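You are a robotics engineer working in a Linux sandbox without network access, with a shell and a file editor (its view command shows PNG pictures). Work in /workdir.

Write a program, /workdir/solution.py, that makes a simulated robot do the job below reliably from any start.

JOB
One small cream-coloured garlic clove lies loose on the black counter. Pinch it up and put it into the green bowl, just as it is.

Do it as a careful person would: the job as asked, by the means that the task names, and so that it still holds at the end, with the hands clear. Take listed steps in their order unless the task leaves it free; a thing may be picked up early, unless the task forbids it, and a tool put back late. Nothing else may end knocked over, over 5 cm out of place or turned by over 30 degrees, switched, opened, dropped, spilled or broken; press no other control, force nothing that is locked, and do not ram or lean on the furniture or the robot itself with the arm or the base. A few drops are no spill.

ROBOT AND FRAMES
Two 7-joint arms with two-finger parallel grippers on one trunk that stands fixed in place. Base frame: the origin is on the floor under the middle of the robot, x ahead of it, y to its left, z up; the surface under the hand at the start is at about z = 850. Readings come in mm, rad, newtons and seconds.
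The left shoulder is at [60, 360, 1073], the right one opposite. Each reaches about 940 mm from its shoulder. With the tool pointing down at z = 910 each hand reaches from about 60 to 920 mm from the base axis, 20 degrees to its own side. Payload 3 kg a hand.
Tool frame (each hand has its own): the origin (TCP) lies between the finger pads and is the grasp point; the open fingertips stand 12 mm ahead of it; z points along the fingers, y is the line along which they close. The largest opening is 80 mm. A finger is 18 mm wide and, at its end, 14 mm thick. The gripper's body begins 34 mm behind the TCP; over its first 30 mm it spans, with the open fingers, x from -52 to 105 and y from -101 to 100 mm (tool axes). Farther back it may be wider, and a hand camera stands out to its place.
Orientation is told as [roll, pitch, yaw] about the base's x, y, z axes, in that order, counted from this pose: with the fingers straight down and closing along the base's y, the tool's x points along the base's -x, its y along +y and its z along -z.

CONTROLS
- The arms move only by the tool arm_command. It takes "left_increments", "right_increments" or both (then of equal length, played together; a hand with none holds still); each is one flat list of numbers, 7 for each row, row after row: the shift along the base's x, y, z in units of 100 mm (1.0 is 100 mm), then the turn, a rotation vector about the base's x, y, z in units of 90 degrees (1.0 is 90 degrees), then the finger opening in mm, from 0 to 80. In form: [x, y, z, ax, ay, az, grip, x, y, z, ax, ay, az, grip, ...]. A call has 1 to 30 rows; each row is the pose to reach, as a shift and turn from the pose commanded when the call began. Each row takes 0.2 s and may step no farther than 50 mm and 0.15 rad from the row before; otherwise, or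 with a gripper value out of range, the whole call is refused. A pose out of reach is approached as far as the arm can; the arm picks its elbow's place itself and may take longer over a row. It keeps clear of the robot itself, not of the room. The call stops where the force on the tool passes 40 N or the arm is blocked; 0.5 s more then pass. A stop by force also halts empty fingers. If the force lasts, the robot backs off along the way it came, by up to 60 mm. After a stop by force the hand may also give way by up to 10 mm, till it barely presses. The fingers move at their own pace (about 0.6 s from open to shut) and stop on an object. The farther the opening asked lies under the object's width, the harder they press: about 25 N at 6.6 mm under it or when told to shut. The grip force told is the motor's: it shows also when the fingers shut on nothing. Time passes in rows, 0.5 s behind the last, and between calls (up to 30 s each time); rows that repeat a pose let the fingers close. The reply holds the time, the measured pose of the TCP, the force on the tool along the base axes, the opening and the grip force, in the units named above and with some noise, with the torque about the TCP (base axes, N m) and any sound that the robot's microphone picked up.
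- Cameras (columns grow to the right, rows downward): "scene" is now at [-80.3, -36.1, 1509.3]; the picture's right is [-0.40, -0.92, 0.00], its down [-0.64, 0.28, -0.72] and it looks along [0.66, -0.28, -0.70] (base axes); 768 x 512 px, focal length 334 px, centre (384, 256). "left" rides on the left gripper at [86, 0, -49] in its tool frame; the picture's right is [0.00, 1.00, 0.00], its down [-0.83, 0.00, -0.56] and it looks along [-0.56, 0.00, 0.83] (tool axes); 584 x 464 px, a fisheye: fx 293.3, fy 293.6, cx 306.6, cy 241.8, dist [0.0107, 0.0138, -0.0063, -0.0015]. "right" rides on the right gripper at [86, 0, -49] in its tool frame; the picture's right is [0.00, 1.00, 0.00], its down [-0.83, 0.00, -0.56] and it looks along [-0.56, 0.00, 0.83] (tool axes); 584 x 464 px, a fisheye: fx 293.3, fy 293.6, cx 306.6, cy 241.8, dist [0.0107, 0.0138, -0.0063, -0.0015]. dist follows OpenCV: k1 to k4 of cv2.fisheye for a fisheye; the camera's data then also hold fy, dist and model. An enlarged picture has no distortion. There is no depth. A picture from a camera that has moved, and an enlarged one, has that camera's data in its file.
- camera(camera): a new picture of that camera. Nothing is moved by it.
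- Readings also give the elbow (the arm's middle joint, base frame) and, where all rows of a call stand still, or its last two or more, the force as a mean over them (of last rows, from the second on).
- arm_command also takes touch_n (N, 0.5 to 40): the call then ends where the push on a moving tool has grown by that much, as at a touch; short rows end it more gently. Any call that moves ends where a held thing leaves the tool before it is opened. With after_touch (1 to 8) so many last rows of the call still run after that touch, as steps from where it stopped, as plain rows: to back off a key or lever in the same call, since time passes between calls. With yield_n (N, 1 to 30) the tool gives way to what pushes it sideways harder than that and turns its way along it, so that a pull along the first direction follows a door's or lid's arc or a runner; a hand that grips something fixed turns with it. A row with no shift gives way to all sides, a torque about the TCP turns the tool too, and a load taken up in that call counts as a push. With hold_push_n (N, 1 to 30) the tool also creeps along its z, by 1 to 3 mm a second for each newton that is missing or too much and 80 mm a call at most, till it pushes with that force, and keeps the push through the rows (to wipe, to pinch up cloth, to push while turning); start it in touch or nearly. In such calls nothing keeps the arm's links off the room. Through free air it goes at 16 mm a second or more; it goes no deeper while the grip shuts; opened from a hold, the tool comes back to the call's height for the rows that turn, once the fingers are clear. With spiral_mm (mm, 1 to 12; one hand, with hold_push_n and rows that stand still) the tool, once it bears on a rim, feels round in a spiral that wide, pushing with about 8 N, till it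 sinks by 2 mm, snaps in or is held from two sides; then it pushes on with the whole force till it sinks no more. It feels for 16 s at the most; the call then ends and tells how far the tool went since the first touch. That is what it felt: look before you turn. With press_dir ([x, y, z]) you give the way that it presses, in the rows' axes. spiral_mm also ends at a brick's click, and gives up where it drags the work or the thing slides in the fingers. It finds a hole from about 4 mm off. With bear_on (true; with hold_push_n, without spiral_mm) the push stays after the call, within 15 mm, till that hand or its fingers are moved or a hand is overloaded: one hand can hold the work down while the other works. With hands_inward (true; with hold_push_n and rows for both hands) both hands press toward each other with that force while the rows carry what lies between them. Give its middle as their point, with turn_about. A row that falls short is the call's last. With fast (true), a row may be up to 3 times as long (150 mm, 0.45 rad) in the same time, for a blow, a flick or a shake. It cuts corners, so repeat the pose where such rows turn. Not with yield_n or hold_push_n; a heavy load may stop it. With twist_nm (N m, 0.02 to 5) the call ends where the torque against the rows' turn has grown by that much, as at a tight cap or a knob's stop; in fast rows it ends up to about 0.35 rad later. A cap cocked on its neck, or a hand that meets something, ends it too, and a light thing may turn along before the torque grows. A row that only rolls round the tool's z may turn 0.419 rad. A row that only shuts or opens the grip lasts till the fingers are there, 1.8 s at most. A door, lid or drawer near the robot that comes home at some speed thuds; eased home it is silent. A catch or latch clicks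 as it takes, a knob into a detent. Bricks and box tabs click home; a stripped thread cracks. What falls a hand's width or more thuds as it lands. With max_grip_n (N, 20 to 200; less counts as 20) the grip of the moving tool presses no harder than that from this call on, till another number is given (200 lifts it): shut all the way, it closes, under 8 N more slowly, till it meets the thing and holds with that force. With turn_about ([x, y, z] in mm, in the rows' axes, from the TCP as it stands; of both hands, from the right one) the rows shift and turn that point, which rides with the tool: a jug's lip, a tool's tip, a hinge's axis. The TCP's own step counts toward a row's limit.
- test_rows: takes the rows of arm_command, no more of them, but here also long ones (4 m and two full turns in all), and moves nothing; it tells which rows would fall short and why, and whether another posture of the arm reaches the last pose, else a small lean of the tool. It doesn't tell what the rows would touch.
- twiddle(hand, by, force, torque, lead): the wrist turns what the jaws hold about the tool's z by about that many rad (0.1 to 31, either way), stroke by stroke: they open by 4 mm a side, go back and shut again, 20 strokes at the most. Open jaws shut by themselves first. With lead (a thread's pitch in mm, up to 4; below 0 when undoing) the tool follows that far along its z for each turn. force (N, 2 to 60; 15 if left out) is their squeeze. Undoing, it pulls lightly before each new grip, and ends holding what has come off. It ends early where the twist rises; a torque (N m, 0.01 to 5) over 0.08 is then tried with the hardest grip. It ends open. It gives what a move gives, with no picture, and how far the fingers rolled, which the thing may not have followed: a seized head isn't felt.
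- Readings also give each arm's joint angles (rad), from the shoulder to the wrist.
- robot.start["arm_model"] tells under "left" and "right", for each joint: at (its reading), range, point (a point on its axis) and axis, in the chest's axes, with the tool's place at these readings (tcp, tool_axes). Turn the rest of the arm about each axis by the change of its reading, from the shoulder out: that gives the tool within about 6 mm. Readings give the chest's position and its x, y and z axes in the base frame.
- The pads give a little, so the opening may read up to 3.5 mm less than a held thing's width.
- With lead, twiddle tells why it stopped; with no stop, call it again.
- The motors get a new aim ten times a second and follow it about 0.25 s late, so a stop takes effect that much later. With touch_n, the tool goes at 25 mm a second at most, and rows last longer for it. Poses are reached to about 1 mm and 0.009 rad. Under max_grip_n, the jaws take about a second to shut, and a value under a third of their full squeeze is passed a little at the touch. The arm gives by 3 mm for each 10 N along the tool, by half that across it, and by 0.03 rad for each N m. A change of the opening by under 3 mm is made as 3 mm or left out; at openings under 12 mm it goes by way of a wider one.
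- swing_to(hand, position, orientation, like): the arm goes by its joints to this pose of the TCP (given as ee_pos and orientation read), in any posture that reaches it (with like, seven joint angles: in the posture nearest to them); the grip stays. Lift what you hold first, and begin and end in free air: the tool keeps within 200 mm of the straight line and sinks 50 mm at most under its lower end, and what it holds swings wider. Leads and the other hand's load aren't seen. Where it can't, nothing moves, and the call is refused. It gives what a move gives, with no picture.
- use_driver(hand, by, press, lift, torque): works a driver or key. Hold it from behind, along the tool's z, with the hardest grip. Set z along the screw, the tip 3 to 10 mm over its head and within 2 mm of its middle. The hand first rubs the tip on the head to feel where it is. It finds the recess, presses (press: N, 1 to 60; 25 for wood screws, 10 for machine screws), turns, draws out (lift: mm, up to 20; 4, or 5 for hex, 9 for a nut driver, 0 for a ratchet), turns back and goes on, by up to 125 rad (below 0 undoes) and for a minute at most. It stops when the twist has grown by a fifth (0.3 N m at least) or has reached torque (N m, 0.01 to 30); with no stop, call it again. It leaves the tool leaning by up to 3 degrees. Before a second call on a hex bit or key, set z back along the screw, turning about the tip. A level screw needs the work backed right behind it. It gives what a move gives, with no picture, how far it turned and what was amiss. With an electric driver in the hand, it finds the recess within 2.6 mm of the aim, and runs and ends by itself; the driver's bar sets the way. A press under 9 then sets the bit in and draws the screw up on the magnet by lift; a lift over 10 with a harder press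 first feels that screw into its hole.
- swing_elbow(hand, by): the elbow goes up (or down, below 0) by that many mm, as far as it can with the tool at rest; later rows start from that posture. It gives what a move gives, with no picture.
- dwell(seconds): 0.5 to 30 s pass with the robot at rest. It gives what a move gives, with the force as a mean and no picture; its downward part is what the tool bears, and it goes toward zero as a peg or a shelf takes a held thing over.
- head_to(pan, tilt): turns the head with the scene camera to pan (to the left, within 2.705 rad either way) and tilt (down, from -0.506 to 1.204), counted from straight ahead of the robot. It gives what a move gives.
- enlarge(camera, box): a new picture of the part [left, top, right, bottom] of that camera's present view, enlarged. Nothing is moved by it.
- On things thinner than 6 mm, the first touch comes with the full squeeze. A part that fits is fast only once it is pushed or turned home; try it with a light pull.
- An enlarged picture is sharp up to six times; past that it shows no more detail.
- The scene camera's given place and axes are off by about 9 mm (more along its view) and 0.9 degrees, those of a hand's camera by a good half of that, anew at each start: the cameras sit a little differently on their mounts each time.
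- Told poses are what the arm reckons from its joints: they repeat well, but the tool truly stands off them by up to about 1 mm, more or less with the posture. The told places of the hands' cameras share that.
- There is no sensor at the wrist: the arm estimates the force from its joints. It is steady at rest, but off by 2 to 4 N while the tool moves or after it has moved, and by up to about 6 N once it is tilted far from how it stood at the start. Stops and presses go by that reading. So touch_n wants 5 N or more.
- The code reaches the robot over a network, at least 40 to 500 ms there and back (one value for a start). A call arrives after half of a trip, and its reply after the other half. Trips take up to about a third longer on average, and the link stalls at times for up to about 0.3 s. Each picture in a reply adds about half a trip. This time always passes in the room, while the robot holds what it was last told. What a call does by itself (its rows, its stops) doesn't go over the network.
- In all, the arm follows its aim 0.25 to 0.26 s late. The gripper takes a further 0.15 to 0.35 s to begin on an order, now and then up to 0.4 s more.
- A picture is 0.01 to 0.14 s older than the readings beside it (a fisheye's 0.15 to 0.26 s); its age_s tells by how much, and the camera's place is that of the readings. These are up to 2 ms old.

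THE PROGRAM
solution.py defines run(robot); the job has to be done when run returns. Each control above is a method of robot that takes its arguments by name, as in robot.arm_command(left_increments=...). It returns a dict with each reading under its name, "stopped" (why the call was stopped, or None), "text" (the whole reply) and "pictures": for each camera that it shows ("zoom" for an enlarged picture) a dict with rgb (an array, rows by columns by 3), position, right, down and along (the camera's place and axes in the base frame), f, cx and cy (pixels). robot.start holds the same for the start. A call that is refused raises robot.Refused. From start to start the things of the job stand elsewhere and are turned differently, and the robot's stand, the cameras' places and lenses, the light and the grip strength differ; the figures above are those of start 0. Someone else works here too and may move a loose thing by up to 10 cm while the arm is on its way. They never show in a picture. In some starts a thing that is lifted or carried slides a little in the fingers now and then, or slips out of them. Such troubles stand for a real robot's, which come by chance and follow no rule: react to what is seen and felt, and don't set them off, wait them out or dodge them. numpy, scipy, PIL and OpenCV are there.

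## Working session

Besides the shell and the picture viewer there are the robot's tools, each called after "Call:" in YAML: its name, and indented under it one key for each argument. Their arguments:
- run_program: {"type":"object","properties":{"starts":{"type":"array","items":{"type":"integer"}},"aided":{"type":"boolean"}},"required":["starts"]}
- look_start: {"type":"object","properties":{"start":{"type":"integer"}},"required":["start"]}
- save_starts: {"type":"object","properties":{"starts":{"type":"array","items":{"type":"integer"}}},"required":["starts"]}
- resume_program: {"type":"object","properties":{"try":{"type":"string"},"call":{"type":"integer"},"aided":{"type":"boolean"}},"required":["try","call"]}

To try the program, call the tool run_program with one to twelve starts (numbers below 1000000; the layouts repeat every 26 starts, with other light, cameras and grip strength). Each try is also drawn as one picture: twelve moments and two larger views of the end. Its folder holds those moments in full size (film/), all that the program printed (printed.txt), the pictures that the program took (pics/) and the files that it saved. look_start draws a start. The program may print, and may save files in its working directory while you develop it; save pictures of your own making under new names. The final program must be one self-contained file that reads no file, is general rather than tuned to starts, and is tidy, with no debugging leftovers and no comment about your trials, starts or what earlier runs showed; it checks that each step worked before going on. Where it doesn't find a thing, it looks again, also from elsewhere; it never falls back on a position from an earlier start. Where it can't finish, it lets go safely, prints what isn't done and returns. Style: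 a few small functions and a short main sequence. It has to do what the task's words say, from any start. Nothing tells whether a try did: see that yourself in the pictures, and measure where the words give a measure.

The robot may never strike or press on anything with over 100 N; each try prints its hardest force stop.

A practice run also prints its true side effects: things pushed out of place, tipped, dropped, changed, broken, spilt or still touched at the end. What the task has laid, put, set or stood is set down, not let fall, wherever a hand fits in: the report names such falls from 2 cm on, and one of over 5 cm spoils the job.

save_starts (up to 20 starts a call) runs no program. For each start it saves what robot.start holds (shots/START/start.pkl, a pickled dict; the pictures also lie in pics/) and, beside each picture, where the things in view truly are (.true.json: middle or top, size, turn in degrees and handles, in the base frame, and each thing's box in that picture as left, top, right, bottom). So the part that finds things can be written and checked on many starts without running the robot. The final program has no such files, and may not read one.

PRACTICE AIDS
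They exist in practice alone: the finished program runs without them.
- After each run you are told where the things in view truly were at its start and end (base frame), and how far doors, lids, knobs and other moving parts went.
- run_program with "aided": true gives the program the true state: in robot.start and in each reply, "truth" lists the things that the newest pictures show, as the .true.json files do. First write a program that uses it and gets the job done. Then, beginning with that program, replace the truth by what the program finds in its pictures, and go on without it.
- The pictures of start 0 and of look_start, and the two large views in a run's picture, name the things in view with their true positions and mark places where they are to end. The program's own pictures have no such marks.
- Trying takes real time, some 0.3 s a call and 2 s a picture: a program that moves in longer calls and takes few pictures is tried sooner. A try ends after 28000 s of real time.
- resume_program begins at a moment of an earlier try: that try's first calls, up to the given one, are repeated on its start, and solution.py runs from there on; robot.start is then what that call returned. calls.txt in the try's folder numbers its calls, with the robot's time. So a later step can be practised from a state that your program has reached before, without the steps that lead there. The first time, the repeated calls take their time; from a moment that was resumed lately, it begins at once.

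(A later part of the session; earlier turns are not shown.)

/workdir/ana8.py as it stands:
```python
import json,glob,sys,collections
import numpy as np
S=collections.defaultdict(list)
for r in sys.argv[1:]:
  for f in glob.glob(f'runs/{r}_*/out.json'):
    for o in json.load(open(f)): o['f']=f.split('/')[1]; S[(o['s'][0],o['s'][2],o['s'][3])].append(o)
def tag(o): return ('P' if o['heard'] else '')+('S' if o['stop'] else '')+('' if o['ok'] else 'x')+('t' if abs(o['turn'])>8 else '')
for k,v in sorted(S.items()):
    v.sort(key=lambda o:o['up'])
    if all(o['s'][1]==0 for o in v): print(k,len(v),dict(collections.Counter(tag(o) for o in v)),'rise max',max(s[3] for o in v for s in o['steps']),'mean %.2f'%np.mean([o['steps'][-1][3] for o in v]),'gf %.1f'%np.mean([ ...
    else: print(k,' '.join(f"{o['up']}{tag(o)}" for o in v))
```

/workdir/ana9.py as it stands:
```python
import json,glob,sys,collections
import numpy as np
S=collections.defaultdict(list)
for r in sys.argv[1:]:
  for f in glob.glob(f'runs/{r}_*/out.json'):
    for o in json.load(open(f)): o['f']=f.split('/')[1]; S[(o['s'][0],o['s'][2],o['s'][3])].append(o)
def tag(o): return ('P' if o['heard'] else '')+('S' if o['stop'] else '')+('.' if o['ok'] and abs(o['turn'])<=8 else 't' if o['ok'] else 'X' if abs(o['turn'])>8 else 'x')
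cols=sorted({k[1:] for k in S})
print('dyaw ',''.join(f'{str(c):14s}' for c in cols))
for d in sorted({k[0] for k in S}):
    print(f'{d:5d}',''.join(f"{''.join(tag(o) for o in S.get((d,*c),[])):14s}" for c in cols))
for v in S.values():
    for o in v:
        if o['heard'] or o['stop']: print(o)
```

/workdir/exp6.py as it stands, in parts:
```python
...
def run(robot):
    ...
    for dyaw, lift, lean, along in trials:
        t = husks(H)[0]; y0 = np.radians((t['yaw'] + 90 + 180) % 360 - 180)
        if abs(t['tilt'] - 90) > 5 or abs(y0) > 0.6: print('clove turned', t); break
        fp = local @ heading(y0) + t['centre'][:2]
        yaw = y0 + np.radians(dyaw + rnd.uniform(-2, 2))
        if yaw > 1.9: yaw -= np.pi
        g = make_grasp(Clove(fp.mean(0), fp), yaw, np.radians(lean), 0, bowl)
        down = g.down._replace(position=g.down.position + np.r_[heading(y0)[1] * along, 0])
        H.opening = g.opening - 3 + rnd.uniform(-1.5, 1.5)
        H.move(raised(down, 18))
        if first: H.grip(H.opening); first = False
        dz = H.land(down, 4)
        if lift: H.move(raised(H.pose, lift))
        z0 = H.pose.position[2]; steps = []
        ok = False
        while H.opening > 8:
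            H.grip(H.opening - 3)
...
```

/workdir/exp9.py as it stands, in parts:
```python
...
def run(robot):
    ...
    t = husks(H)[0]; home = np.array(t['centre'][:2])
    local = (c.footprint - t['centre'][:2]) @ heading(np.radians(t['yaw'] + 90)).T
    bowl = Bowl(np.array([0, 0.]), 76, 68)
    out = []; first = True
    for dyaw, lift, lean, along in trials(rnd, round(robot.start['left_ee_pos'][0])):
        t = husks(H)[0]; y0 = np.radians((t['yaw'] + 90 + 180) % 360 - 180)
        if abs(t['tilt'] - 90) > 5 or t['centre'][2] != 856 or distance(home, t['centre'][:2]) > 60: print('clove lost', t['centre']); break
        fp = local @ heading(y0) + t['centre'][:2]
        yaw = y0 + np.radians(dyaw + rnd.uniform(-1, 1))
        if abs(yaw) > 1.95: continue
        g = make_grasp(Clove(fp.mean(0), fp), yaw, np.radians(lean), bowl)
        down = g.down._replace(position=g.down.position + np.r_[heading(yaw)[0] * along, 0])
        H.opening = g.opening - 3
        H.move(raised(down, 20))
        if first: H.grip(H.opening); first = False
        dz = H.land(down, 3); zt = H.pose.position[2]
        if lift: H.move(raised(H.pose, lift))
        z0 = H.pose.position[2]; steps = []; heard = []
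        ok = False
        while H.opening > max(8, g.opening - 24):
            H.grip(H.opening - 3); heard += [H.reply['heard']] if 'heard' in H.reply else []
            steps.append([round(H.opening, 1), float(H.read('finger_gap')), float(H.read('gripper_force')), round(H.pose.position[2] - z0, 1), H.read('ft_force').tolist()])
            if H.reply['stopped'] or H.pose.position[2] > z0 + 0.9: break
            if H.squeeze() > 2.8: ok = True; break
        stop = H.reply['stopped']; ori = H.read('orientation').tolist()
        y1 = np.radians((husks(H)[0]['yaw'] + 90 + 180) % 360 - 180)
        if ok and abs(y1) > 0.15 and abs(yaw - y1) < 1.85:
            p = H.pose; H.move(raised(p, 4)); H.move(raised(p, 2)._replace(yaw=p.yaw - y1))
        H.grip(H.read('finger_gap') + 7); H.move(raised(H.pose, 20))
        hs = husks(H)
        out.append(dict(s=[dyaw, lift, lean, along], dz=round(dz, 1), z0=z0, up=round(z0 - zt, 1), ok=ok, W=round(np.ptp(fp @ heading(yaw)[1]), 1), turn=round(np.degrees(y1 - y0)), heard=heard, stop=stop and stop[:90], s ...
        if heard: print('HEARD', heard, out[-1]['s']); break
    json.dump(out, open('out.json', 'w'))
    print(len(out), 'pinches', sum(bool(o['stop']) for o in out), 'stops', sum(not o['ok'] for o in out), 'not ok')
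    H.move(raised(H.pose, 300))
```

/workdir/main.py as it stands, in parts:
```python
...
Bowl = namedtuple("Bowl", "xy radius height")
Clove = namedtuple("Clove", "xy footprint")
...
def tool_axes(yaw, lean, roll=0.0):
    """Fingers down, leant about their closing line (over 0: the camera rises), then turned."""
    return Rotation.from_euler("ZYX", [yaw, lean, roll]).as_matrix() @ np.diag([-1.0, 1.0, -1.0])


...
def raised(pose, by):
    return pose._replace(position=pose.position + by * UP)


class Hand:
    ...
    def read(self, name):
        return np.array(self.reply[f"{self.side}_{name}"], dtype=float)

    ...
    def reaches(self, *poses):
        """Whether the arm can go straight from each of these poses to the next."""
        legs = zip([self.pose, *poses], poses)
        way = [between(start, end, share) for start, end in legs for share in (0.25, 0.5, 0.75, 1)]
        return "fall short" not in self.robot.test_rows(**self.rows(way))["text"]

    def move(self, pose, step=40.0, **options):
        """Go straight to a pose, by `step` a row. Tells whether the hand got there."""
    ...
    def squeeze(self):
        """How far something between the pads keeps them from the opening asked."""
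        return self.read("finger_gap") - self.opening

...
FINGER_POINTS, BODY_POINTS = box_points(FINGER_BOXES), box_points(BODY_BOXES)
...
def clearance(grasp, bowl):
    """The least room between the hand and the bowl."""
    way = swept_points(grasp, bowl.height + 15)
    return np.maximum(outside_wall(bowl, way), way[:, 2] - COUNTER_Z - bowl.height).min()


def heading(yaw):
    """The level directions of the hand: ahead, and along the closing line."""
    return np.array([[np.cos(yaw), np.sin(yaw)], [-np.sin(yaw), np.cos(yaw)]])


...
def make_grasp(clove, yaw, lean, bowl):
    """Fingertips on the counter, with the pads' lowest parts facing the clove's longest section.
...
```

```bash
cd /workdir && cat > t12.py <<'E'
import pickle, numpy as np, main as M, time
from main import *
K=pickle.load(open('runs/018_start4/keep.pkl','rb'))
a=[a for n,a,r in K if n=='plan_grasp'][0]
clove=Clove(**a[0]); bowl=Bowl(**a[1]); print(clove.xy,bowl)
print('yaw  ',*[f'{l:6.2f}' for l in (-.5,-.45,-.4,-.3,.4,.5,.6,.7,.8)])
for y in (-45,-30,-25,-20,-15,-10,-5,0,75,80,85,90,95,100,105,110):
    print(f'{y:5d}',*[f'{clearance(make_grasp(clove,np.radians(y),l,bowl),bowl):6.1f}' for l in (-.5,-.45,-.4,-.3,.4,.5,.6,.7,.8)])
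for l in (-.5,-.45,-.4,.6,.8):
    g=make_grasp(clove,0,l,bowl); print(l,(BODY_POINTS@tool_axes(0,l).T+g.down.position)[:,2].min()-850)
E
python3 t12.py; cat handfig.py | head -40
```

```text
[467.46024293  29.55789403] Bowl(xy=array([534.04732663, -36.06935452]), radius=np.float64(76.25460796759342), height=np.float64(68.62914717083407))
yaw    -0.50  -0.45  -0.40  -0.30   0.40   0.50   0.60   0.70   0.80
  -45    4.6    3.2    2.3   -1.7  -32.7  -39.3  -43.5  -47.6  -50.2
  -30    3.8    2.6   -0.0   -1.7  -32.7  -39.3  -45.5  -47.6  -50.2
  -25    3.8    1.0   -0.0   -3.7  -32.7  -39.3  -42.3  -44.1  -45.9
  -20    1.9   -0.6   -3.0   -7.3  -32.7  -39.3  -40.1  -41.2  -41.4
  -15   -1.3   -3.8   -6.2  -10.5  -32.7  -35.3  -36.7  -36.7  -37.0
  -10   -5.2   -7.6  -10.0  -14.3  -32.5  -32.8  -32.8  -36.2  -40.7
   -5   -9.0  -11.5  -13.8  -15.8  -30.9  -34.0  -36.6  -37.2  -40.7
    0  -13.5  -14.2  -14.6  -15.8  -30.9  -34.0  -37.4  -41.2  -41.6
   75  -34.0  -32.4  -30.9  -28.2  -20.0  -17.4  -17.7  -14.3  -15.1
   80  -34.0  -32.4  -30.9  -28.2  -17.3  -16.4  -13.7  -12.6   -7.2
   85  -34.0  -32.4  -30.9  -28.2  -14.6  -13.9  -10.8   -5.5   -0.1
   90  -34.0  -32.4  -30.9  -28.2  -13.8   -9.0   -3.8    1.5    6.8
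   95  -30.3  -29.5  -28.6  -26.5   -8.8   -4.0    1.2    6.5   10.5
  100  -29.0  -30.2  -30.9  -30.2   -4.3    0.5    5.7   11.0   13.9
  105  -35.1  -35.7  -36.0  -34.4   -0.9    4.0    9.1   14.4   16.8
  110  -40.0  -41.4  -40.9  -36.7    2.5    7.3   12.5   17.7   19.0
-0.5 4.232974314397893
-0.45 10.095307195926353
-0.4 15.932407066999417
0.6 22.46055436198469
0.8 8.127965051657043
import pickle,cv2,numpy as np
from lib0 import project
out=pickle.load(open('runs/007_start0/hand.pkl','rb'))
ims=[]
for k,(p,pos,rot) in enumerate(out):
    im=np.ascontiguousarray(p['rgb'][...,::-1]); s=1.25; im=cv2.resize(im,None,fx=s,fy=s)
    ax=1 if k!=1 else 0
    for a in range(-120,121,20):
        e=np.zeros((2,3)); e[:,ax]=a; e[:,2]=[20,-160]
        q=(project(p,pos+e@rot.T)*s).astype(int); cv2.line(im,tuple(q[0]),tuple(q[1]),(0,200,255) if a else (0,0,255),1); cv2.putText(im,str(a),tuple(q[0]+[-10,12]),0,.35,(0,255,255))
    for z in range(-160,21,20):
        e=np.zeros((2,3)); e[:,ax]=[-120,120]; e[:,2]=z
        q=(project(p,pos+e@rot.T)*s).astype(int); cv2.line(im,tuple(q[0]),tuple(q[1]),(0,200,255) if z else (0,0,255),1); cv2.putText(im,str(z),tuple(q[0]),0,.35,(0,0,255))
    ims.append(im)
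cv2.imwrite('g.png',np.hstack(ims))
```

```bash
cd /workdir && python3 - <<'E'
e=open('exp9.py').read()
e=e.replace("if abs(yaw) > 1.95: continue","if abs(yaw) > 3.05: continue")
e=e.replace("        H.move(raised(down, 20))\n","        if not H.reaches(raised(down, 20), down, raised(down, 20), H.pose): print('unreachable', dyaw, lean); continue\n        H.move(raised(down, 20))\n")
e=e.replace("abs(yaw - y1) < 1.85","abs(yaw - y1) < 2.95")
open('exp11.py','w').write(e)
E
cat > t9.py <<'E'
SEED=3
def trials(rnd,key):
    A=[(d,0,l,a) for d in (-20,-10,0,8) for l in (-23,0,34,46) for a in (0,)]
    B=[(d,0,l,a) for d in (95,100) for l in (34,40) for a in (-1.5,0,1.5)]
    C=[(d,0,l,0) for d in (160,165,170) for l in (34,34,46)]
    for T in (A,B,C): rnd.shuffle(T)
    return A+B+C
E
cat main.py exp11.py t9.py > solution.py; python3 -c "import solution"
```

```text
(no output)
```

Call:
run_program:
  starts: [0,2,3,5,6,7,8,9,10,11,12,32]
  aided: true

```text
start 0: the program ran to its end; ended at 614 s after 426 calls; force stops 0; side effects: none; picture: runs/029_start0/film.png
truly, at the start (base frame, mm): bowl middle [548.0, -236.0, 884.0], turned 47.0 degrees; garlic husk middle [467.0, 28.0, 856.0], turned -90.0 degrees; garlic husk middle [467.0, 27.0, 853.0], turned -90.0 degrees; ramekin middle [687.0, 230.0, 873.0], turned -90.0 degrees
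truly, at the end (base frame, mm): bowl middle [548.0, -236.0, 884.0], turned 47.0 degrees; garlic husk middle [463.0, 56.0, 856.0], turned -88.0 degrees; garlic husk middle [463.0, 55.0, 853.0], turned -88.0 degrees; ramekin middle [687.0, 230.0, 873.0], turned -90.0 degrees
37 pinches 0 stops 1 not ok

start 2: the program ran to its end; ended at 615 s after 426 calls; force stops 0; side effects: none; picture: runs/029_start2/film.png
truly, at the start (base frame, mm): bowl middle [493.0, -291.0, 884.0], turned -74.0 degrees; garlic husk middle [417.0, 78.0, 856.0], turned -90.0 degrees; garlic husk middle [417.0, 77.0, 853.0], turned -90.0 degrees; ramekin middle [557.0, 280.0, 873.0], turned -90.0 degrees
truly, at the end (base frame, mm): bowl middle [493.0, -291.0, 884.0], turned -74.0 degrees; garlic husk middle [398.0, 104.0, 856.0], turned -87.0 degrees; garlic husk middle [398.0, 103.0, 853.0], turned -87.0 degrees; ramekin middle [557.0, 280.0, 873.0], turned -90.0 degrees
37 pinches 1 stops 2 not ok

start 3: the program ran to its end; ended at 593 s after 433 calls; force stops 0; side effects: none; picture: runs/029_start3/film.png
truly, at the start (base frame, mm): bowl middle [686.0, 137.0, 884.0], turned 23.0 degrees; garlic husk middle [467.0, 78.0, 856.0], turned -90.0 degrees; garlic husk middle [467.0, 77.0, 853.0], turned -90.0 degrees; ramekin middle [530.0, 312.0, 873.0], turned -90.0 degrees
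truly, at the end (base frame, mm): bowl middle [686.0, 137.0, 884.0], turned 23.0 degrees; garlic husk middle [461.0, 102.0, 856.0], turned -94.0 degrees; garlic husk middle [461.0, 101.0, 853.0], turned -94.0 degrees; ramekin middle [530.0, 312.0, 873.0], turned -90.0 degrees
37 pinches 0 stops 1 not ok

start 5: the program ran to its end; ended at 643 s after 433 calls; force stops 0; side effects: none; picture: runs/029_start5/film.png
truly, at the start (base frame, mm): bowl middle [696.0, -166.0, 884.0], turned 133.0 degrees; ramekin middle [644.0, 280.0, 873.0], turned -90.0 degrees
truly, at the end (base frame, mm): bowl middle [696.0, -166.0, 884.0], turned 133.0 degrees; garlic husk middle [391.0, 104.0, 856.0], turned -92.0 degrees; garlic husk middle [391.0, 103.0, 853.0], turned -92.0 degrees; ramekin middle [644.0, 280.0, 873.0], turned -90.0 degrees
37 pinches 0 stops 1 not ok

start 6: the program ran to its end; ended at 581 s after 443 calls; force stops 0; side effects: none; picture: runs/029_start6/film.png
truly, at the start (base frame, mm): bowl middle [771.0, -110.0, 884.0], turned 85.0 degrees; ramekin middle [596.0, 330.0, 873.0], turned -90.0 degrees; garlic husk middle [417.0, 128.0, 856.0], turned -90.0 degrees; garlic husk middle [417.0, 127.0, 853.0], turned -90.0 degrees
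truly, at the end (base frame, mm): bowl middle [771.0, -110.0, 884.0], turned 85.0 degrees; garlic husk middle [377.0, 148.0, 856.0], turned -89.0 degrees; garlic husk middle [377.0, 147.0, 853.0], turned -89.0 degrees; ramekin middle [596.0, 330.0, 873.0], turned -90.0 degrees
37 pinches 1 stops 1 not ok

start 7: the program ran to its end; ended at 581 s after 427 calls; force stops 0; side effects: none; picture: runs/029_start7/film.png
truly, at the start (base frame, mm): bowl middle [656.0, 116.0, 884.0], turned -150.0 degrees; ramekin middle [426.0, 330.0, 873.0], turned -90.0 degrees; garlic husk middle [417.0, 128.0, 856.0], turned -90.0 degrees; garlic husk middle [417.0, 127.0, 853.0], turned -90.0 degrees
truly, at the end (base frame, mm): bowl middle [656.0, 116.0, 884.0], turned -150.0 degrees; garlic husk middle [385.0, 131.0, 856.0], turned -89.0 degrees; garlic husk middle [385.0, 130.0, 853.0], turned -89.0 degrees; ramekin middle [426.0, 330.0, 873.0], turned -90.0 degrees
37 pinches 1 stops 1 not ok

start 8: the program ran to its end; ended at 678 s after 423 calls; force stops 0; side effects: none; picture: runs/029_start8/film.png
truly, at the start (base frame, mm): bowl middle [741.0, -126.0, 884.0], turned -41.0 degrees; garlic husk middle [417.0, 128.0, 856.0], turned -90.0 degrees; garlic husk middle [417.0, 127.0, 853.0], turned -90.0 degrees; ramekin middle [679.0, 330.0, 873.0], turned -90.0 degrees
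truly, at the end (base frame, mm): bowl middle [741.0, -126.0, 884.0], turned -41.0 degrees; garlic husk middle [393.0, 151.0, 856.0], turned -96.0 degrees; garlic husk middle [393.0, 150.0, 853.0], turned -96.0 degrees; ramekin middle [679.0, 330.0, 873.0], turned -90.0 degrees
37 pinches 0 stops 0 not ok

start 9: the program ran to its end; ended at 571 s after 428 calls; force stops 0; side effects: none; picture: runs/029_start9/film.png
truly, at the start (base frame, mm): bowl middle [607.0, -165.0, 884.0], turned -13.0 degrees; garlic husk middle [417.0, 28.0, 856.0], turned -90.0 degrees; garlic husk middle [417.0, 27.0, 853.0], turned -90.0 degrees; ramekin middle [480.0, 381.0, 873.0], turned -90.0 degrees
truly, at the end (base frame, mm): bowl middle [607.0, -165.0, 884.0], turned -13.0 degrees; garlic husk middle [391.0, 49.0, 856.0], turned -91.0 degrees; garlic husk middle [391.0, 48.0, 853.0], turned -91.0 degrees; ramekin middle [480.0, 381.0, 873.0], turned -90.0 degrees
37 pinches 1 stops 1 not ok

start 10: the program ran to its end; ended at 344 s after 261 calls; force stops 0; side effects: clove husk b is still touched; picture: runs/029_start10/film.png
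truly, at the start (base frame, mm): bowl middle [600.0, -73.0, 884.0], turned 146.0 degrees; ramekin middle [563.0, 280.0, 873.0], turned -90.0 degrees; garlic husk middle [417.0, 78.0, 856.0], turned -90.0 degrees; garlic husk middle [417.0, 77.0, 853.0], turned -90.0 degrees
truly, at the end (base frame, mm): bowl middle [600.0, -73.0, 884.0], turned 146.0 degrees; garlic husk middle [387.0, 76.0, 1177.0], turned -92.0 degrees; garlic husk middle [387.0, 76.0, 1174.0], turned -92.0 degrees; ramekin middle [563.0, 280.0, 873.0], turned -90.0 degrees
clove lost [386.0, 76.0, 876.0]
22 pinches 0 stops 1 not ok

start 11: the program ran to its end; ended at 573 s after 424 calls; force stops 0; side effects: none; picture: runs/029_start11/film.png
truly, at the start (base frame, mm): bowl middle [402.0, -204.0, 884.0], turned 37.0 degrees; ramekin middle [480.0, 249.0, 873.0], turned -90.0 degrees; garlic husk middle [417.0, 78.0, 856.0], turned -90.0 degrees; garlic husk middle [417.0, 77.0, 853.0], turned -90.0 degrees
truly, at the end (base frame, mm): bowl middle [402.0, -204.0, 884.0], turned 37.0 degrees; garlic husk middle [386.0, 89.0, 856.0], turned -90.0 degrees; garlic husk middle [386.0, 88.0, 853.0], turned -90.0 degrees; ramekin middle [480.0, 249.0, 873.0], turned -90.0 degrees
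37 pinches 0 stops 1 not ok

start 12: the program ran to its end; ended at 605 s after 432 calls; force stops 0; side effects: none; picture: runs/029_start12/film.png
truly, at the start (base frame, mm): bowl middle [744.0, -224.0, 884.0], turned 167.0 degrees; garlic husk middle [417.0, 28.0, 856.0], turned -90.0 degrees; garlic husk middle [417.0, 27.0, 853.0], turned -90.0 degrees; ramekin middle [546.0, 230.0, 873.0], turned -90.0 degrees
truly, at the end (base frame, mm): bowl middle [744.0, -224.0, 884.0], turned 167.0 degrees; garlic husk middle [399.0, 55.0, 856.0], turned -90.0 degrees; garlic husk middle [399.0, 54.0, 853.0], turned -90.0 degrees; ramekin middle [546.0, 230.0, 873.0], turned -90.0 degrees
37 pinches 0 stops 0 not ok

start 32: the program ran to its end; ended at 740 s after 421 calls; force stops 0; side effects: none; picture: runs/029_start32/film.png
truly, at the start (base frame, mm): bowl middle [771.0, -110.0, 884.0], turned 85.0 degrees; ramekin middle [596.0, 330.0, 873.0], turned -90.0 degrees; garlic husk middle [417.0, 128.0, 856.0], turned -90.0 degrees; garlic husk middle [417.0, 127.0, 853.0], turned -90.0 degrees
truly, at the end (base frame, mm): bowl middle [771.0, -110.0, 884.0], turned 85.0 degrees; garlic husk middle [444.0, 170.0, 856.0], turned -85.0 degrees; garlic husk middle [444.0, 169.0, 853.0], turned -85.0 degrees; ramekin middle [596.0, 330.0, 873.0], turned -90.0 degrees
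36 pinches 0 stops 2 not ok
```

```bash
cd /workdir && python3 ana9.py 029 | cut -c1-400
```

```text
dyaw  (-23, 0)      (0, 0)        (34, -1.5)    (34, 0)       (34, 1.5)     (40, -1.5)    (40, 0)       (40, 1.5)     (46, 0)       
  -20 txxttxt.xttt  .ttttttttttt                ............                                                          ............  
  -10 ............  ............                ............                                                          ............  
    0 ............  ............                ............                                                          ............  
    8 ............  t..t........                ..tt.......t                                                          ............  
   95                             ..t.ttt....   ttttt...t...  .........X.   tttt.t...SXtt t.Sx....t..SX ...........                 
  100                             ............  ............  .t.Xt.t..X.   .Sx.......... ...t........  .t.t.tX..t.                 
  160                                           t.....t...............                                                        ...........   
  165                                           ......................                                                        ...........   
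  170                                           .....................                                                        ...........   
{'s': [100, 0, 40, -1.5], 'dz': 0.2, 'z0': 865.2, 'up': 0.0, 'ok': False, 'W': 26.5, 'turn': -5, 'heard': [], 'stop': 'stopped in row 1 (right hand): the held thing left the tool; the commanded pose is now the', 'steps': [[29.5, 29.6, 0.0, 0.0, [3.0, -0.5, 2.2]], [26.5, 26.4, 0.0, 0.0, [3.0, -0.5, 2.2]], [23.5, 23.6, 25.0, 0.3, [2.9, -0.4, 2.2]]], 'ori': [0.0, 0.7, 1.763], 'husks': [[[411.0, 85.0,
{'s': [95, 0, 40, -1.5], 'dz': -0.3, 'z0': 864.7, 'up': 0.0, 'ok': False, 'W': 26.5, 'turn': -20, 'heard': [], 'stop': 'stopped in row 1 (right hand): the held thing left the tool; the commanded pose is now the', 'steps': [[26.5, 26.2, 0.0, 0.2, [1.7, -0.8, -0.6]], [23.5, 23.8, 1.2, 0.4, [2.0, -0.5, 0.3]], [20.5, 20.3, 3.8, 0.8, [2.7, 0.1, 1.0]]], 'ori': [-0.01, 0.693, 1.737], 'husks': [[[394.0, 1
{'s': [95, 0, 40, 0], 'dz': 0.1, 'z0': 865.1, 'up': 0.0, 'ok': False, 'W': 26.7, 'turn': -8, 'heard': [], 'stop': 'stopped in row 1 (right hand): the held thing left the tool; the commanded pose is now the', 'steps': [[29.7, 29.9, 0.1, 0.0, [-4.4, -1.0, 2.5]], [26.7, 27.1, 0.0, 0.0, [-4.4, -1.0, 2.5]], [23.7, 23.8, 42.4, 0.3, [-4.2, -1.1, 2.4]]], 'ori': [0.0, 0.698, 1.665], 'husks': [[[405.0, 132.
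{'s': [95, 0, 40, 0], 'dz': 0.4, 'z0': 865.4, 'up': 0.0, 'ok': False, 'W': 26.6, 'turn': -12, 'heard': [], 'stop': 'stopped in row 1 (right hand): the held thing left the tool; the commanded pose is now the', 'steps': [[29.6, 29.1, 0.1, 0.1, [-2.1, -0.6, 0.0]], [26.6, 26.4, 0.2, 0.2, [-2.1, -0.5, 0.4]], [23.6, 23.6, 39.3, 0.2, [-2.1, -0.6, 0.1]]], 'ori': [0.002, 0.695, 1.567], 'husks': [[[403.0, 3
```

```bash
cd /workdir && python3 - <<'E'
e=open('exp9.py').read()
e=e.replace("H.opening = g.opening - 3","H.opening = g.opening - 3 + rnd.uniform(-1.5, 1.5)")
e=e.replace("np.r_[heading(yaw)[0] * along, 0]","np.r_[rnd.uniform(-2, 2), rnd.uniform(-2, 2), 0]")
e=e.replace("rnd.uniform(-1, 1))","rnd.uniform(-3, 3))")
e=e.replace("H.squeeze() > 2.8","H.squeeze() > 2.4")
open('exp12.py','w').write(e)
E
cat > t9.py <<'E'
SEED=4
def trials(rnd,key):
    T=[(d,0,0,0) for d in (-8,-2,74,82)]*12
    rnd.shuffle(T); return T
E
cat main.py exp12.py t9.py > solution.py; python3 -c "import solution"
```

```text
(no output)
```

Call:
run_program:
  starts: [26,28,29,31,32,33,34,35,36,37,38,10]
  aided: true

```text
start 26: the program ran to its end; ended at 763 s after 464 calls; force stops 1, the hardest at 40 N; side effects: none; picture: runs/030_start26/film.png
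truly, at the start (base frame, mm): bowl middle [548.0, -236.0, 884.0], turned 47.0 degrees; ramekin middle [687.0, 230.0, 873.0], turned -90.0 degrees; garlic husk middle [467.0, 28.0, 856.0], turned -90.0 degrees; garlic husk middle [467.0, 27.0, 853.0], turned -90.0 degrees
truly, at the end (base frame, mm): bowl middle [548.0, -236.0, 884.0], turned 47.0 degrees; garlic husk middle [433.0, 29.0, 856.0], turned -97.0 degrees; garlic husk middle [433.0, 28.0, 853.0], turned -97.0 degrees
HEARD ['pop'] [-2, 0, 0, 0]
48 pinches 1 stops 1 not ok

start 28: the program ran to its end; ended at 693 s after 448 calls; force stops 2, the hardest at 40 N; side effects: none; picture: runs/030_start28/film.png
truly, at the start (base frame, mm): bowl middle [493.0, -291.0, 884.0], turned -74.0 degrees; ramekin middle [557.0, 280.0, 873.0], turned -90.0 degrees; garlic husk middle [417.0, 78.0, 856.0], turned -90.0 degrees; garlic husk middle [417.0, 77.0, 853.0], turned -90.0 degrees
truly, at the end (base frame, mm): bowl middle [493.0, -291.0, 884.0], turned -74.0 degrees; garlic husk middle [392.0, 80.0, 856.0], turned -88.0 degrees; garlic husk middle [392.0, 79.0, 853.0], turned -88.0 degrees; ramekin middle [557.0, 280.0, 873.0], turned -90.0 degrees
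48 pinches 2 stops 3 not ok

start 29: the program ran to its end; ended at 605 s after 454 calls; force stops 0; side effects: none; picture: runs/030_start29/film.png
truly, at the start (base frame, mm): bowl middle [686.0, 137.0, 884.0], turned 23.0 degrees; ramekin middle [530.0, 312.0, 873.0], turned -90.0 degrees; garlic husk middle [467.0, 78.0, 856.0], turned -90.0 degrees; garlic husk middle [467.0, 77.0, 853.0], turned -90.0 degrees
truly, at the end (base frame, mm): bowl middle [686.0, 137.0, 884.0], turned 23.0 degrees; garlic husk middle [439.0, 90.0, 856.0], turned -89.0 degrees; garlic husk middle [439.0, 90.0, 853.0], turned -89.0 degrees; ramekin middle [530.0, 312.0, 873.0], turned -90.0 degrees
48 pinches 0 stops 0 not ok

start 31: the program ran to its end; ended at 630 s after 439 calls; force stops 1, the hardest at 40 N; side effects: none; picture: runs/030_start31/film.png
truly, at the start (base frame, mm): bowl middle [696.0, -166.0, 884.0], turned 133.0 degrees; garlic husk middle [417.0, 78.0, 856.0], turned -90.0 degrees; garlic husk middle [417.0, 77.0, 853.0], turned -90.0 degrees; ramekin middle [644.0, 280.0, 873.0], turned -90.0 degrees
truly, at the end (base frame, mm): bowl middle [696.0, -166.0, 884.0], turned 133.0 degrees; garlic husk middle [360.0, 99.0, 856.0], turned -81.0 degrees; garlic husk middle [360.0, 98.0, 853.0], turned -81.0 degrees; ramekin middle [644.0, 280.0, 873.0], turned -90.0 degrees
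clove lost [360.0, 99.0, 856.0]
46 pinches 1 stops 1 not ok

start 32: the program ran to its end; ended at 810 s after 452 calls; force stops 0; side effects: none; picture: runs/030_start32/film.png
truly, at the start (base frame, mm): bowl middle [771.0, -110.0, 884.0], turned 85.0 degrees; ramekin middle [596.0, 330.0, 873.0], turned -90.0 degrees; garlic husk middle [417.0, 128.0, 856.0], turned -90.0 degrees; garlic husk middle [417.0, 127.0, 853.0], turned -90.0 degrees
truly, at the end (base frame, mm): bowl middle [771.0, -110.0, 884.0], turned 85.0 degrees; garlic husk middle [414.0, 147.0, 856.0], turned -85.0 degrees; garlic husk middle [414.0, 146.0, 853.0], turned -85.0 degrees; ramekin middle [596.0, 330.0, 873.0], turned -90.0 degrees
48 pinches 0 stops 0 not ok

start 33: the program ran to its end; ended at 749 s after 459 calls; force stops 0; side effects: none; picture: runs/030_start33/film.png
truly, at the start (base frame, mm): bowl middle [656.0, 116.0, 884.0], turned -150.0 degrees; ramekin middle [426.0, 330.0, 873.0], turned -90.0 degrees; garlic husk middle [417.0, 128.0, 856.0], turned -90.0 degrees; garlic husk middle [417.0, 127.0, 853.0], turned -90.0 degrees
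truly, at the end (base frame, mm): bowl middle [656.0, 116.0, 884.0], turned -150.0 degrees; garlic husk middle [425.0, 117.0, 856.0], turned -95.0 degrees; garlic husk middle [425.0, 116.0, 853.0], turned -95.0 degrees; ramekin middle [426.0, 330.0, 873.0], turned -90.0 degrees
48 pinches 0 stops 0 not ok

start 34: the program ran to its end; ended at 624 s after 470 calls; force stops 0; side effects: none; picture: runs/030_start34/film.png
truly, at the start (base frame, mm): bowl middle [741.0, -126.0, 884.0], turned -41.0 degrees; garlic husk middle [417.0, 128.0, 856.0], turned -90.0 degrees; garlic husk middle [417.0, 127.0, 853.0], turned -90.0 degrees; ramekin middle [679.0, 330.0, 873.0], turned -90.0 degrees
truly, at the end (base frame, mm): bowl middle [741.0, -126.0, 884.0], turned -41.0 degrees; garlic husk middle [369.0, 153.0, 856.0], turned -84.0 degrees; garlic husk middle [369.0, 153.0, 853.0], turned -84.0 degrees; ramekin middle [679.0, 330.0, 873.0], turned -90.0 degrees
48 pinches 0 stops 0 not ok

start 35: the program ran to its end; ended at 550 s after 393 calls; force stops 1, the hardest at 40 N; side effects: none; picture: runs/030_start35/film.png
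truly, at the start (base frame, mm): bowl middle [607.0, -165.0, 884.0], turned -13.0 degrees; garlic husk middle [417.0, 28.0, 856.0], turned -90.0 degrees; garlic husk middle [417.0, 27.0, 853.0], turned -90.0 degrees; ramekin middle [480.0, 381.0, 873.0], turned -90.0 degrees
truly, at the end (base frame, mm): bowl middle [607.0, -165.0, 884.0], turned -13.0 degrees; garlic husk middle [411.0, 27.0, 856.0], turned -89.0 degrees; garlic husk middle [411.0, 25.0, 853.0], turned -87.0 degrees; ramekin middle [480.0, 381.0, 873.0], turned -90.0 degrees
HEARD ['pop'] [-2, 0, 0, 0]
41 pinches 1 stops 1 not ok

start 36: the program ran to its end; ended at 775 s after 461 calls; force stops 1, the hardest at 40 N; side effects: none; picture: runs/030_start36/film.png
truly, at the start (base frame, mm): bowl middle [600.0, -73.0, 884.0], turned 146.0 degrees; ramekin middle [563.0, 280.0, 873.0], turned -90.0 degrees; garlic husk middle [417.0, 78.0, 856.0], turned -90.0 degrees; garlic husk middle [417.0, 77.0, 853.0], turned -90.0 degrees
truly, at the end (base frame, mm): bowl middle [600.0, -73.0, 884.0], turned 146.0 degrees; garlic husk middle [381.0, 84.0, 856.0], turned -86.0 degrees; garlic husk middle [381.0, 83.0, 853.0], turned -86.0 degrees; ramekin middle [563.0, 280.0, 873.0], turned -90.0 degrees
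48 pinches 1 stops 1 not ok

start 37: the program ran to its end; ended at 606 s after 418 calls; force stops 0; side effects: none; picture: runs/030_start37/film.png
truly, at the start (base frame, mm): bowl middle [402.0, -204.0, 884.0], turned 37.0 degrees; ramekin middle [480.0, 249.0, 873.0], turned -90.0 degrees; garlic husk middle [417.0, 78.0, 856.0], turned -90.0 degrees; garlic husk middle [417.0, 77.0, 853.0], turned -90.0 degrees
truly, at the end (base frame, mm): bowl middle [402.0, -204.0, 884.0], turned 37.0 degrees; garlic husk middle [387.0, 78.0, 856.0], turned -88.0 degrees; garlic husk middle [387.0, 77.0, 853.0], turned -86.0 degrees; ramekin middle [480.0, 249.0, 873.0], turned -90.0 degrees
HEARD ['pop'] [-2, 0, 0, 0]
44 pinches 0 stops 0 not ok

start 38: the program ran to its end; ended at 571 s after 424 calls; force stops 0; side effects: none; picture: runs/030_start38/film.png
truly, at the start (base frame, mm): bowl middle [744.0, -224.0, 884.0], turned 167.0 degrees; garlic husk middle [417.0, 28.0, 856.0], turned -90.0 degrees; ramekin middle [546.0, 230.0, 873.0], turned -90.0 degrees; garlic husk middle [417.0, 27.0, 853.0], turned -90.0 degrees
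truly, at the end (base frame, mm): bowl middle [744.0, -224.0, 884.0], turned 167.0 degrees; garlic husk middle [389.0, 50.0, 856.0], turned -85.0 degrees; garlic husk middle [390.0, 49.0, 853.0], turned -84.0 degrees; ramekin middle [546.0, 230.0, 873.0], turned -90.0 degrees
HEARD ['pop'] [-2, 0, 0, 0]
44 pinches 0 stops 0 not ok

start 10: the program ran to its end; ended at 657 s after 455 calls; force stops 0; side effects: none; picture: runs/030_start10/film.png
truly, at the start (base frame, mm): bowl middle [600.0, -73.0, 884.0], turned 146.0 degrees; ramekin middle [563.0, 280.0, 873.0], turned -90.0 degrees; garlic husk middle [417.0, 78.0, 856.0], turned -90.0 degrees; garlic husk middle [417.0, 77.0, 853.0], turned -90.0 degrees
truly, at the end (base frame, mm): bowl middle [600.0, -73.0, 884.0], turned 146.0 degrees; garlic husk middle [381.0, 77.0, 856.0], turned -85.0 degrees; garlic husk middle [381.0, 76.0, 853.0], turned -85.0 degrees; ramekin middle [563.0, 280.0, 873.0], turned -90.0 degrees
48 pinches 0 stops 1 not ok
```

```bash
cd /workdir && python3 ana9.py 030 | cut -c1-400; python3 ana8.py 030
```

```text
dyaw  (0, 0)        
   -8 ....Sx......t................................t......................tt.t........t...........................................................
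   -2 ...........P.....Sx......P........................................................................P...........P.................x.................
   74 .........................................................................Sx.......................................Sx.........Sx.............
   82 .................................................................x..................................................................Sx.........
{'s': [82, 0, 0, 0], 'dz': 0.2, 'z0': 862.2, 'up': 0.0, 'ok': False, 'W': 27.1, 'turn': 2, 'heard': [], 'stop': 'stopped in row 1 (right hand): the force on the tool passed its limit at 40 N (the reading', 'steps': [[32.8, 33.2, 0.0, 0.0, [-1.2, 0.2, 1.6]]], 'ori': [-0.002, 0.002, 1.449], 'husks': [[[403.0, 82.0, 856.0], -89.0, 90], [[403.0, 81.0, 853.0], -89.0, 90]], 'f': '030_start31'}
{'s': [74, 0, 0, 0], 'dz': 0.0, 'z0': 862.0, 'up': 0.0, 'ok': False, 'W': 27.2, 'turn': -1, 'heard': [], 'stop': 'stopped in row 1 (right hand): the force on the tool passed its limit at 40 N (the reading', 'steps': [[32.8, 34.6, 0.1, 0.0, [1.8, 4.8, 0.8]], [29.8, 29.6, 0.0, 0.1, [3.1, 4.2, 1.3]], [26.8, 27.7, 2.1, 0.2, [2.0, 1.4, 0.2]]], 'ori': [0.002, -0.004, 1.414], 'husks': [[[413.0, 78.0, 856
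{'s': [74, 0, 0, 0], 'dz': 1.1, 'z0': 863.1, 'up': 0.0, 'ok': False, 'W': 27.5, 'turn': -1, 'heard': [], 'stop': 'stopped in row 1 (right hand): the force on the tool passed its limit at 40 N (the reading', 'steps': [[32.5, 31.7, 0.1, 0.2, [-0.5, 0.1, -0.8]], [29.5, 28.6, 0.1, 0.2, [-0.4, 0.1, -0.8]], [26.5, 27.5, 6.6, 0.2, [-0.5, -0.9, -0.2]]], 'ori': [-0.005, -0.005, 1.279], 'husks': [[[418.0, 7
{'s': [74, 0, 0, 0], 'dz': 1.1, 'z0': 863.1, 'up': 0.0, 'ok': False, 'W': 27.5, 'turn': 2, 'heard': [], 'stop': 'stopped in row 1 (right hand): the force on the tool passed its limit at 40 N (the reading', 'steps': [[32.1, 31.7, 0.2, 0.0, [-0.7, -0.6, 1.4]]], 'ori': [-0.003, -0.002, 1.328], 'husks': [[[393.0, 79.0, 856.0], -87.0, 90], [[393.0, 78.0, 853.0], -87.0, 90]], 'f': '030_start28'}
{'s': [-8, 0, 0, 0], 'dz': 0.7, 'z0': 862.7, 'up': 0.0, 'ok': False, 'W': 15.9, 'turn': -7, 'heard': [], 'stop': 'stopped in row 1 (right hand): the force on the tool passed its limit at 40 N (the reading', 'steps': [[21.4, 20.5, 0.0, 0.0, [0.3, 0.4, 0.7]], [18.4, 17.4, 0.1, 0.0, [0.3, 0.4, 0.7]], [15.4, 15.5, 3.4, 0.0, [-1.1, -0.2, 0.7]]], 'ori': [0.003, -0.002, -0.056], 'husks': [[[416.0, 29.0, 
{'s': [-2, 0, 0, 0], 'dz': 0.6, 'z0': 862.6, 'up': 0.0, 'ok': True, 'W': 15.2, 'turn': 1, 'heard': ['pop'], 'stop': None, 'steps': [[17.4, 17.4, 0.1, 0.0, [0.0, 1.1, -0.8]], [14.4, 15.5, 3.4, 0.2, [-0.1, 0.7, 0.0]], [11.4, 15.5, 13.7, 0.2, [-0.1, 0.5, -0.6]]], 'ori': [-0.002, 0.0, -0.005], 'husks': [[[411.0, 27.0, 856.0], -89.0, 90], [[411.0, 25.0, 853.0], -87.0, 90]], 'f': '030_start35'}
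{'s': [-2, 0, 0, 0], 'dz': 0.3, 'z0': 862.3, 'up': 0.0, 'ok': False, 'W': 15.3, 'turn': -1, 'heard': [], 'stop': 'stopped in row 1 (right hand): the force on the tool passed its limit at 40 N (the reading', 'steps': [[19.5, 19.8, 0.1, 0.2, [-1.6, -1.0, 0.1]], [16.5, 16.7, 0.0, 0.2, [-1.5, -1.2, 0.1]], [13.5, 15.5, 5.3, 0.2, [-0.9, -2.3, 0.4]]], 'ori': [-0.003, 0.002, -0.023], 'husks': [[[450.0, 24
{'s': [-2, 0, 0, 0], 'dz': 0.3, 'z0': 862.3, 'up': 0.0, 'ok': True, 'W': 15.1, 'turn': 2, 'heard': ['pop'], 'stop': None, 'steps': [[18.3, 18.6, 0.0, 0.0, [-1.1, -2.3, 0.8]], [15.3, 15.8, 0.4, 0.0, [-1.0, -2.0, 0.9]], [12.3, 15.5, 12.0, 0.3, [-1.0, -2.0, 0.4]]], 'ori': [0.0, 0.0, -0.136], 'husks': [[[433.0, 29.0, 856.0], -97.0, 90], [[433.0, 28.0, 853.0], -97.0, 90]], 'f': '030_start26'}
{'s': [-2, 0, 0, 0], 'dz': 0.0, 'z0': 862.0, 'up': 0.0, 'ok': True, 'W': 15.2, 'turn': 1, 'heard': ['pop'], 'stop': None, 'steps': [[16.9, 16.3, 0.1, 0.0, [0.8, 1.2, 0.7]], [13.9, 15.6, 7.1, 0.2, [0.6, 0.8, 1.0]], [10.9, 15.6, 17.3, 0.3, [0.8, 0.6, 1.2]]], 'ori': [0.0, -0.004, 0.079], 'husks': [[[389.0, 50.0, 856.0], -85.0, 90], [[390.0, 49.0, 853.0], -84.0, 90]], 'f': '030_start38'}
{'s': [-2, 0, 0, 0], 'dz': 0.4, 'z0': 862.4, 'up': 0.0, 'ok': True, 'W': 15.2, 'turn': -2, 'heard': ['pop'], 'stop': None, 'steps': [[19.0, 19.0, 0.0, -0.2, [-0.4, 0.3, -0.3]], [16.0, 16.0, 0.1, -0.2, [-0.5, 0.1, 0.0]], [13.0, 15.6, 8.5, 0.1, [-0.4, 0.5, 0.1]]], 'ori': [0.0, 0.002, 0.024], 'husks': [[[387.0, 78.0, 856.0], -88.0, 90], [[387.0, 77.0, 853.0], -86.0, 90]], 'f': '030_start37'}
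(-8, 0, 0) 139 {'': 132, 'Sx': 1, 't': 6} rise max 0.6 mean 0.09 gf 14.2
(-2, 0, 0) 141 {'': 135, 'P': 4, 'Sx': 1, 'x': 1} rise max 1.8 mean 0.11 gf 13.9
(74, 0, 0) 137 {'': 134, 'Sx': 3} rise max 0.5 mean 0.06 gf 14.6
(82, 0, 0) 142 {'': 140, 'x': 1, 'Sx': 1} rise max 1.0 mean 0.08 gf 15.4
```

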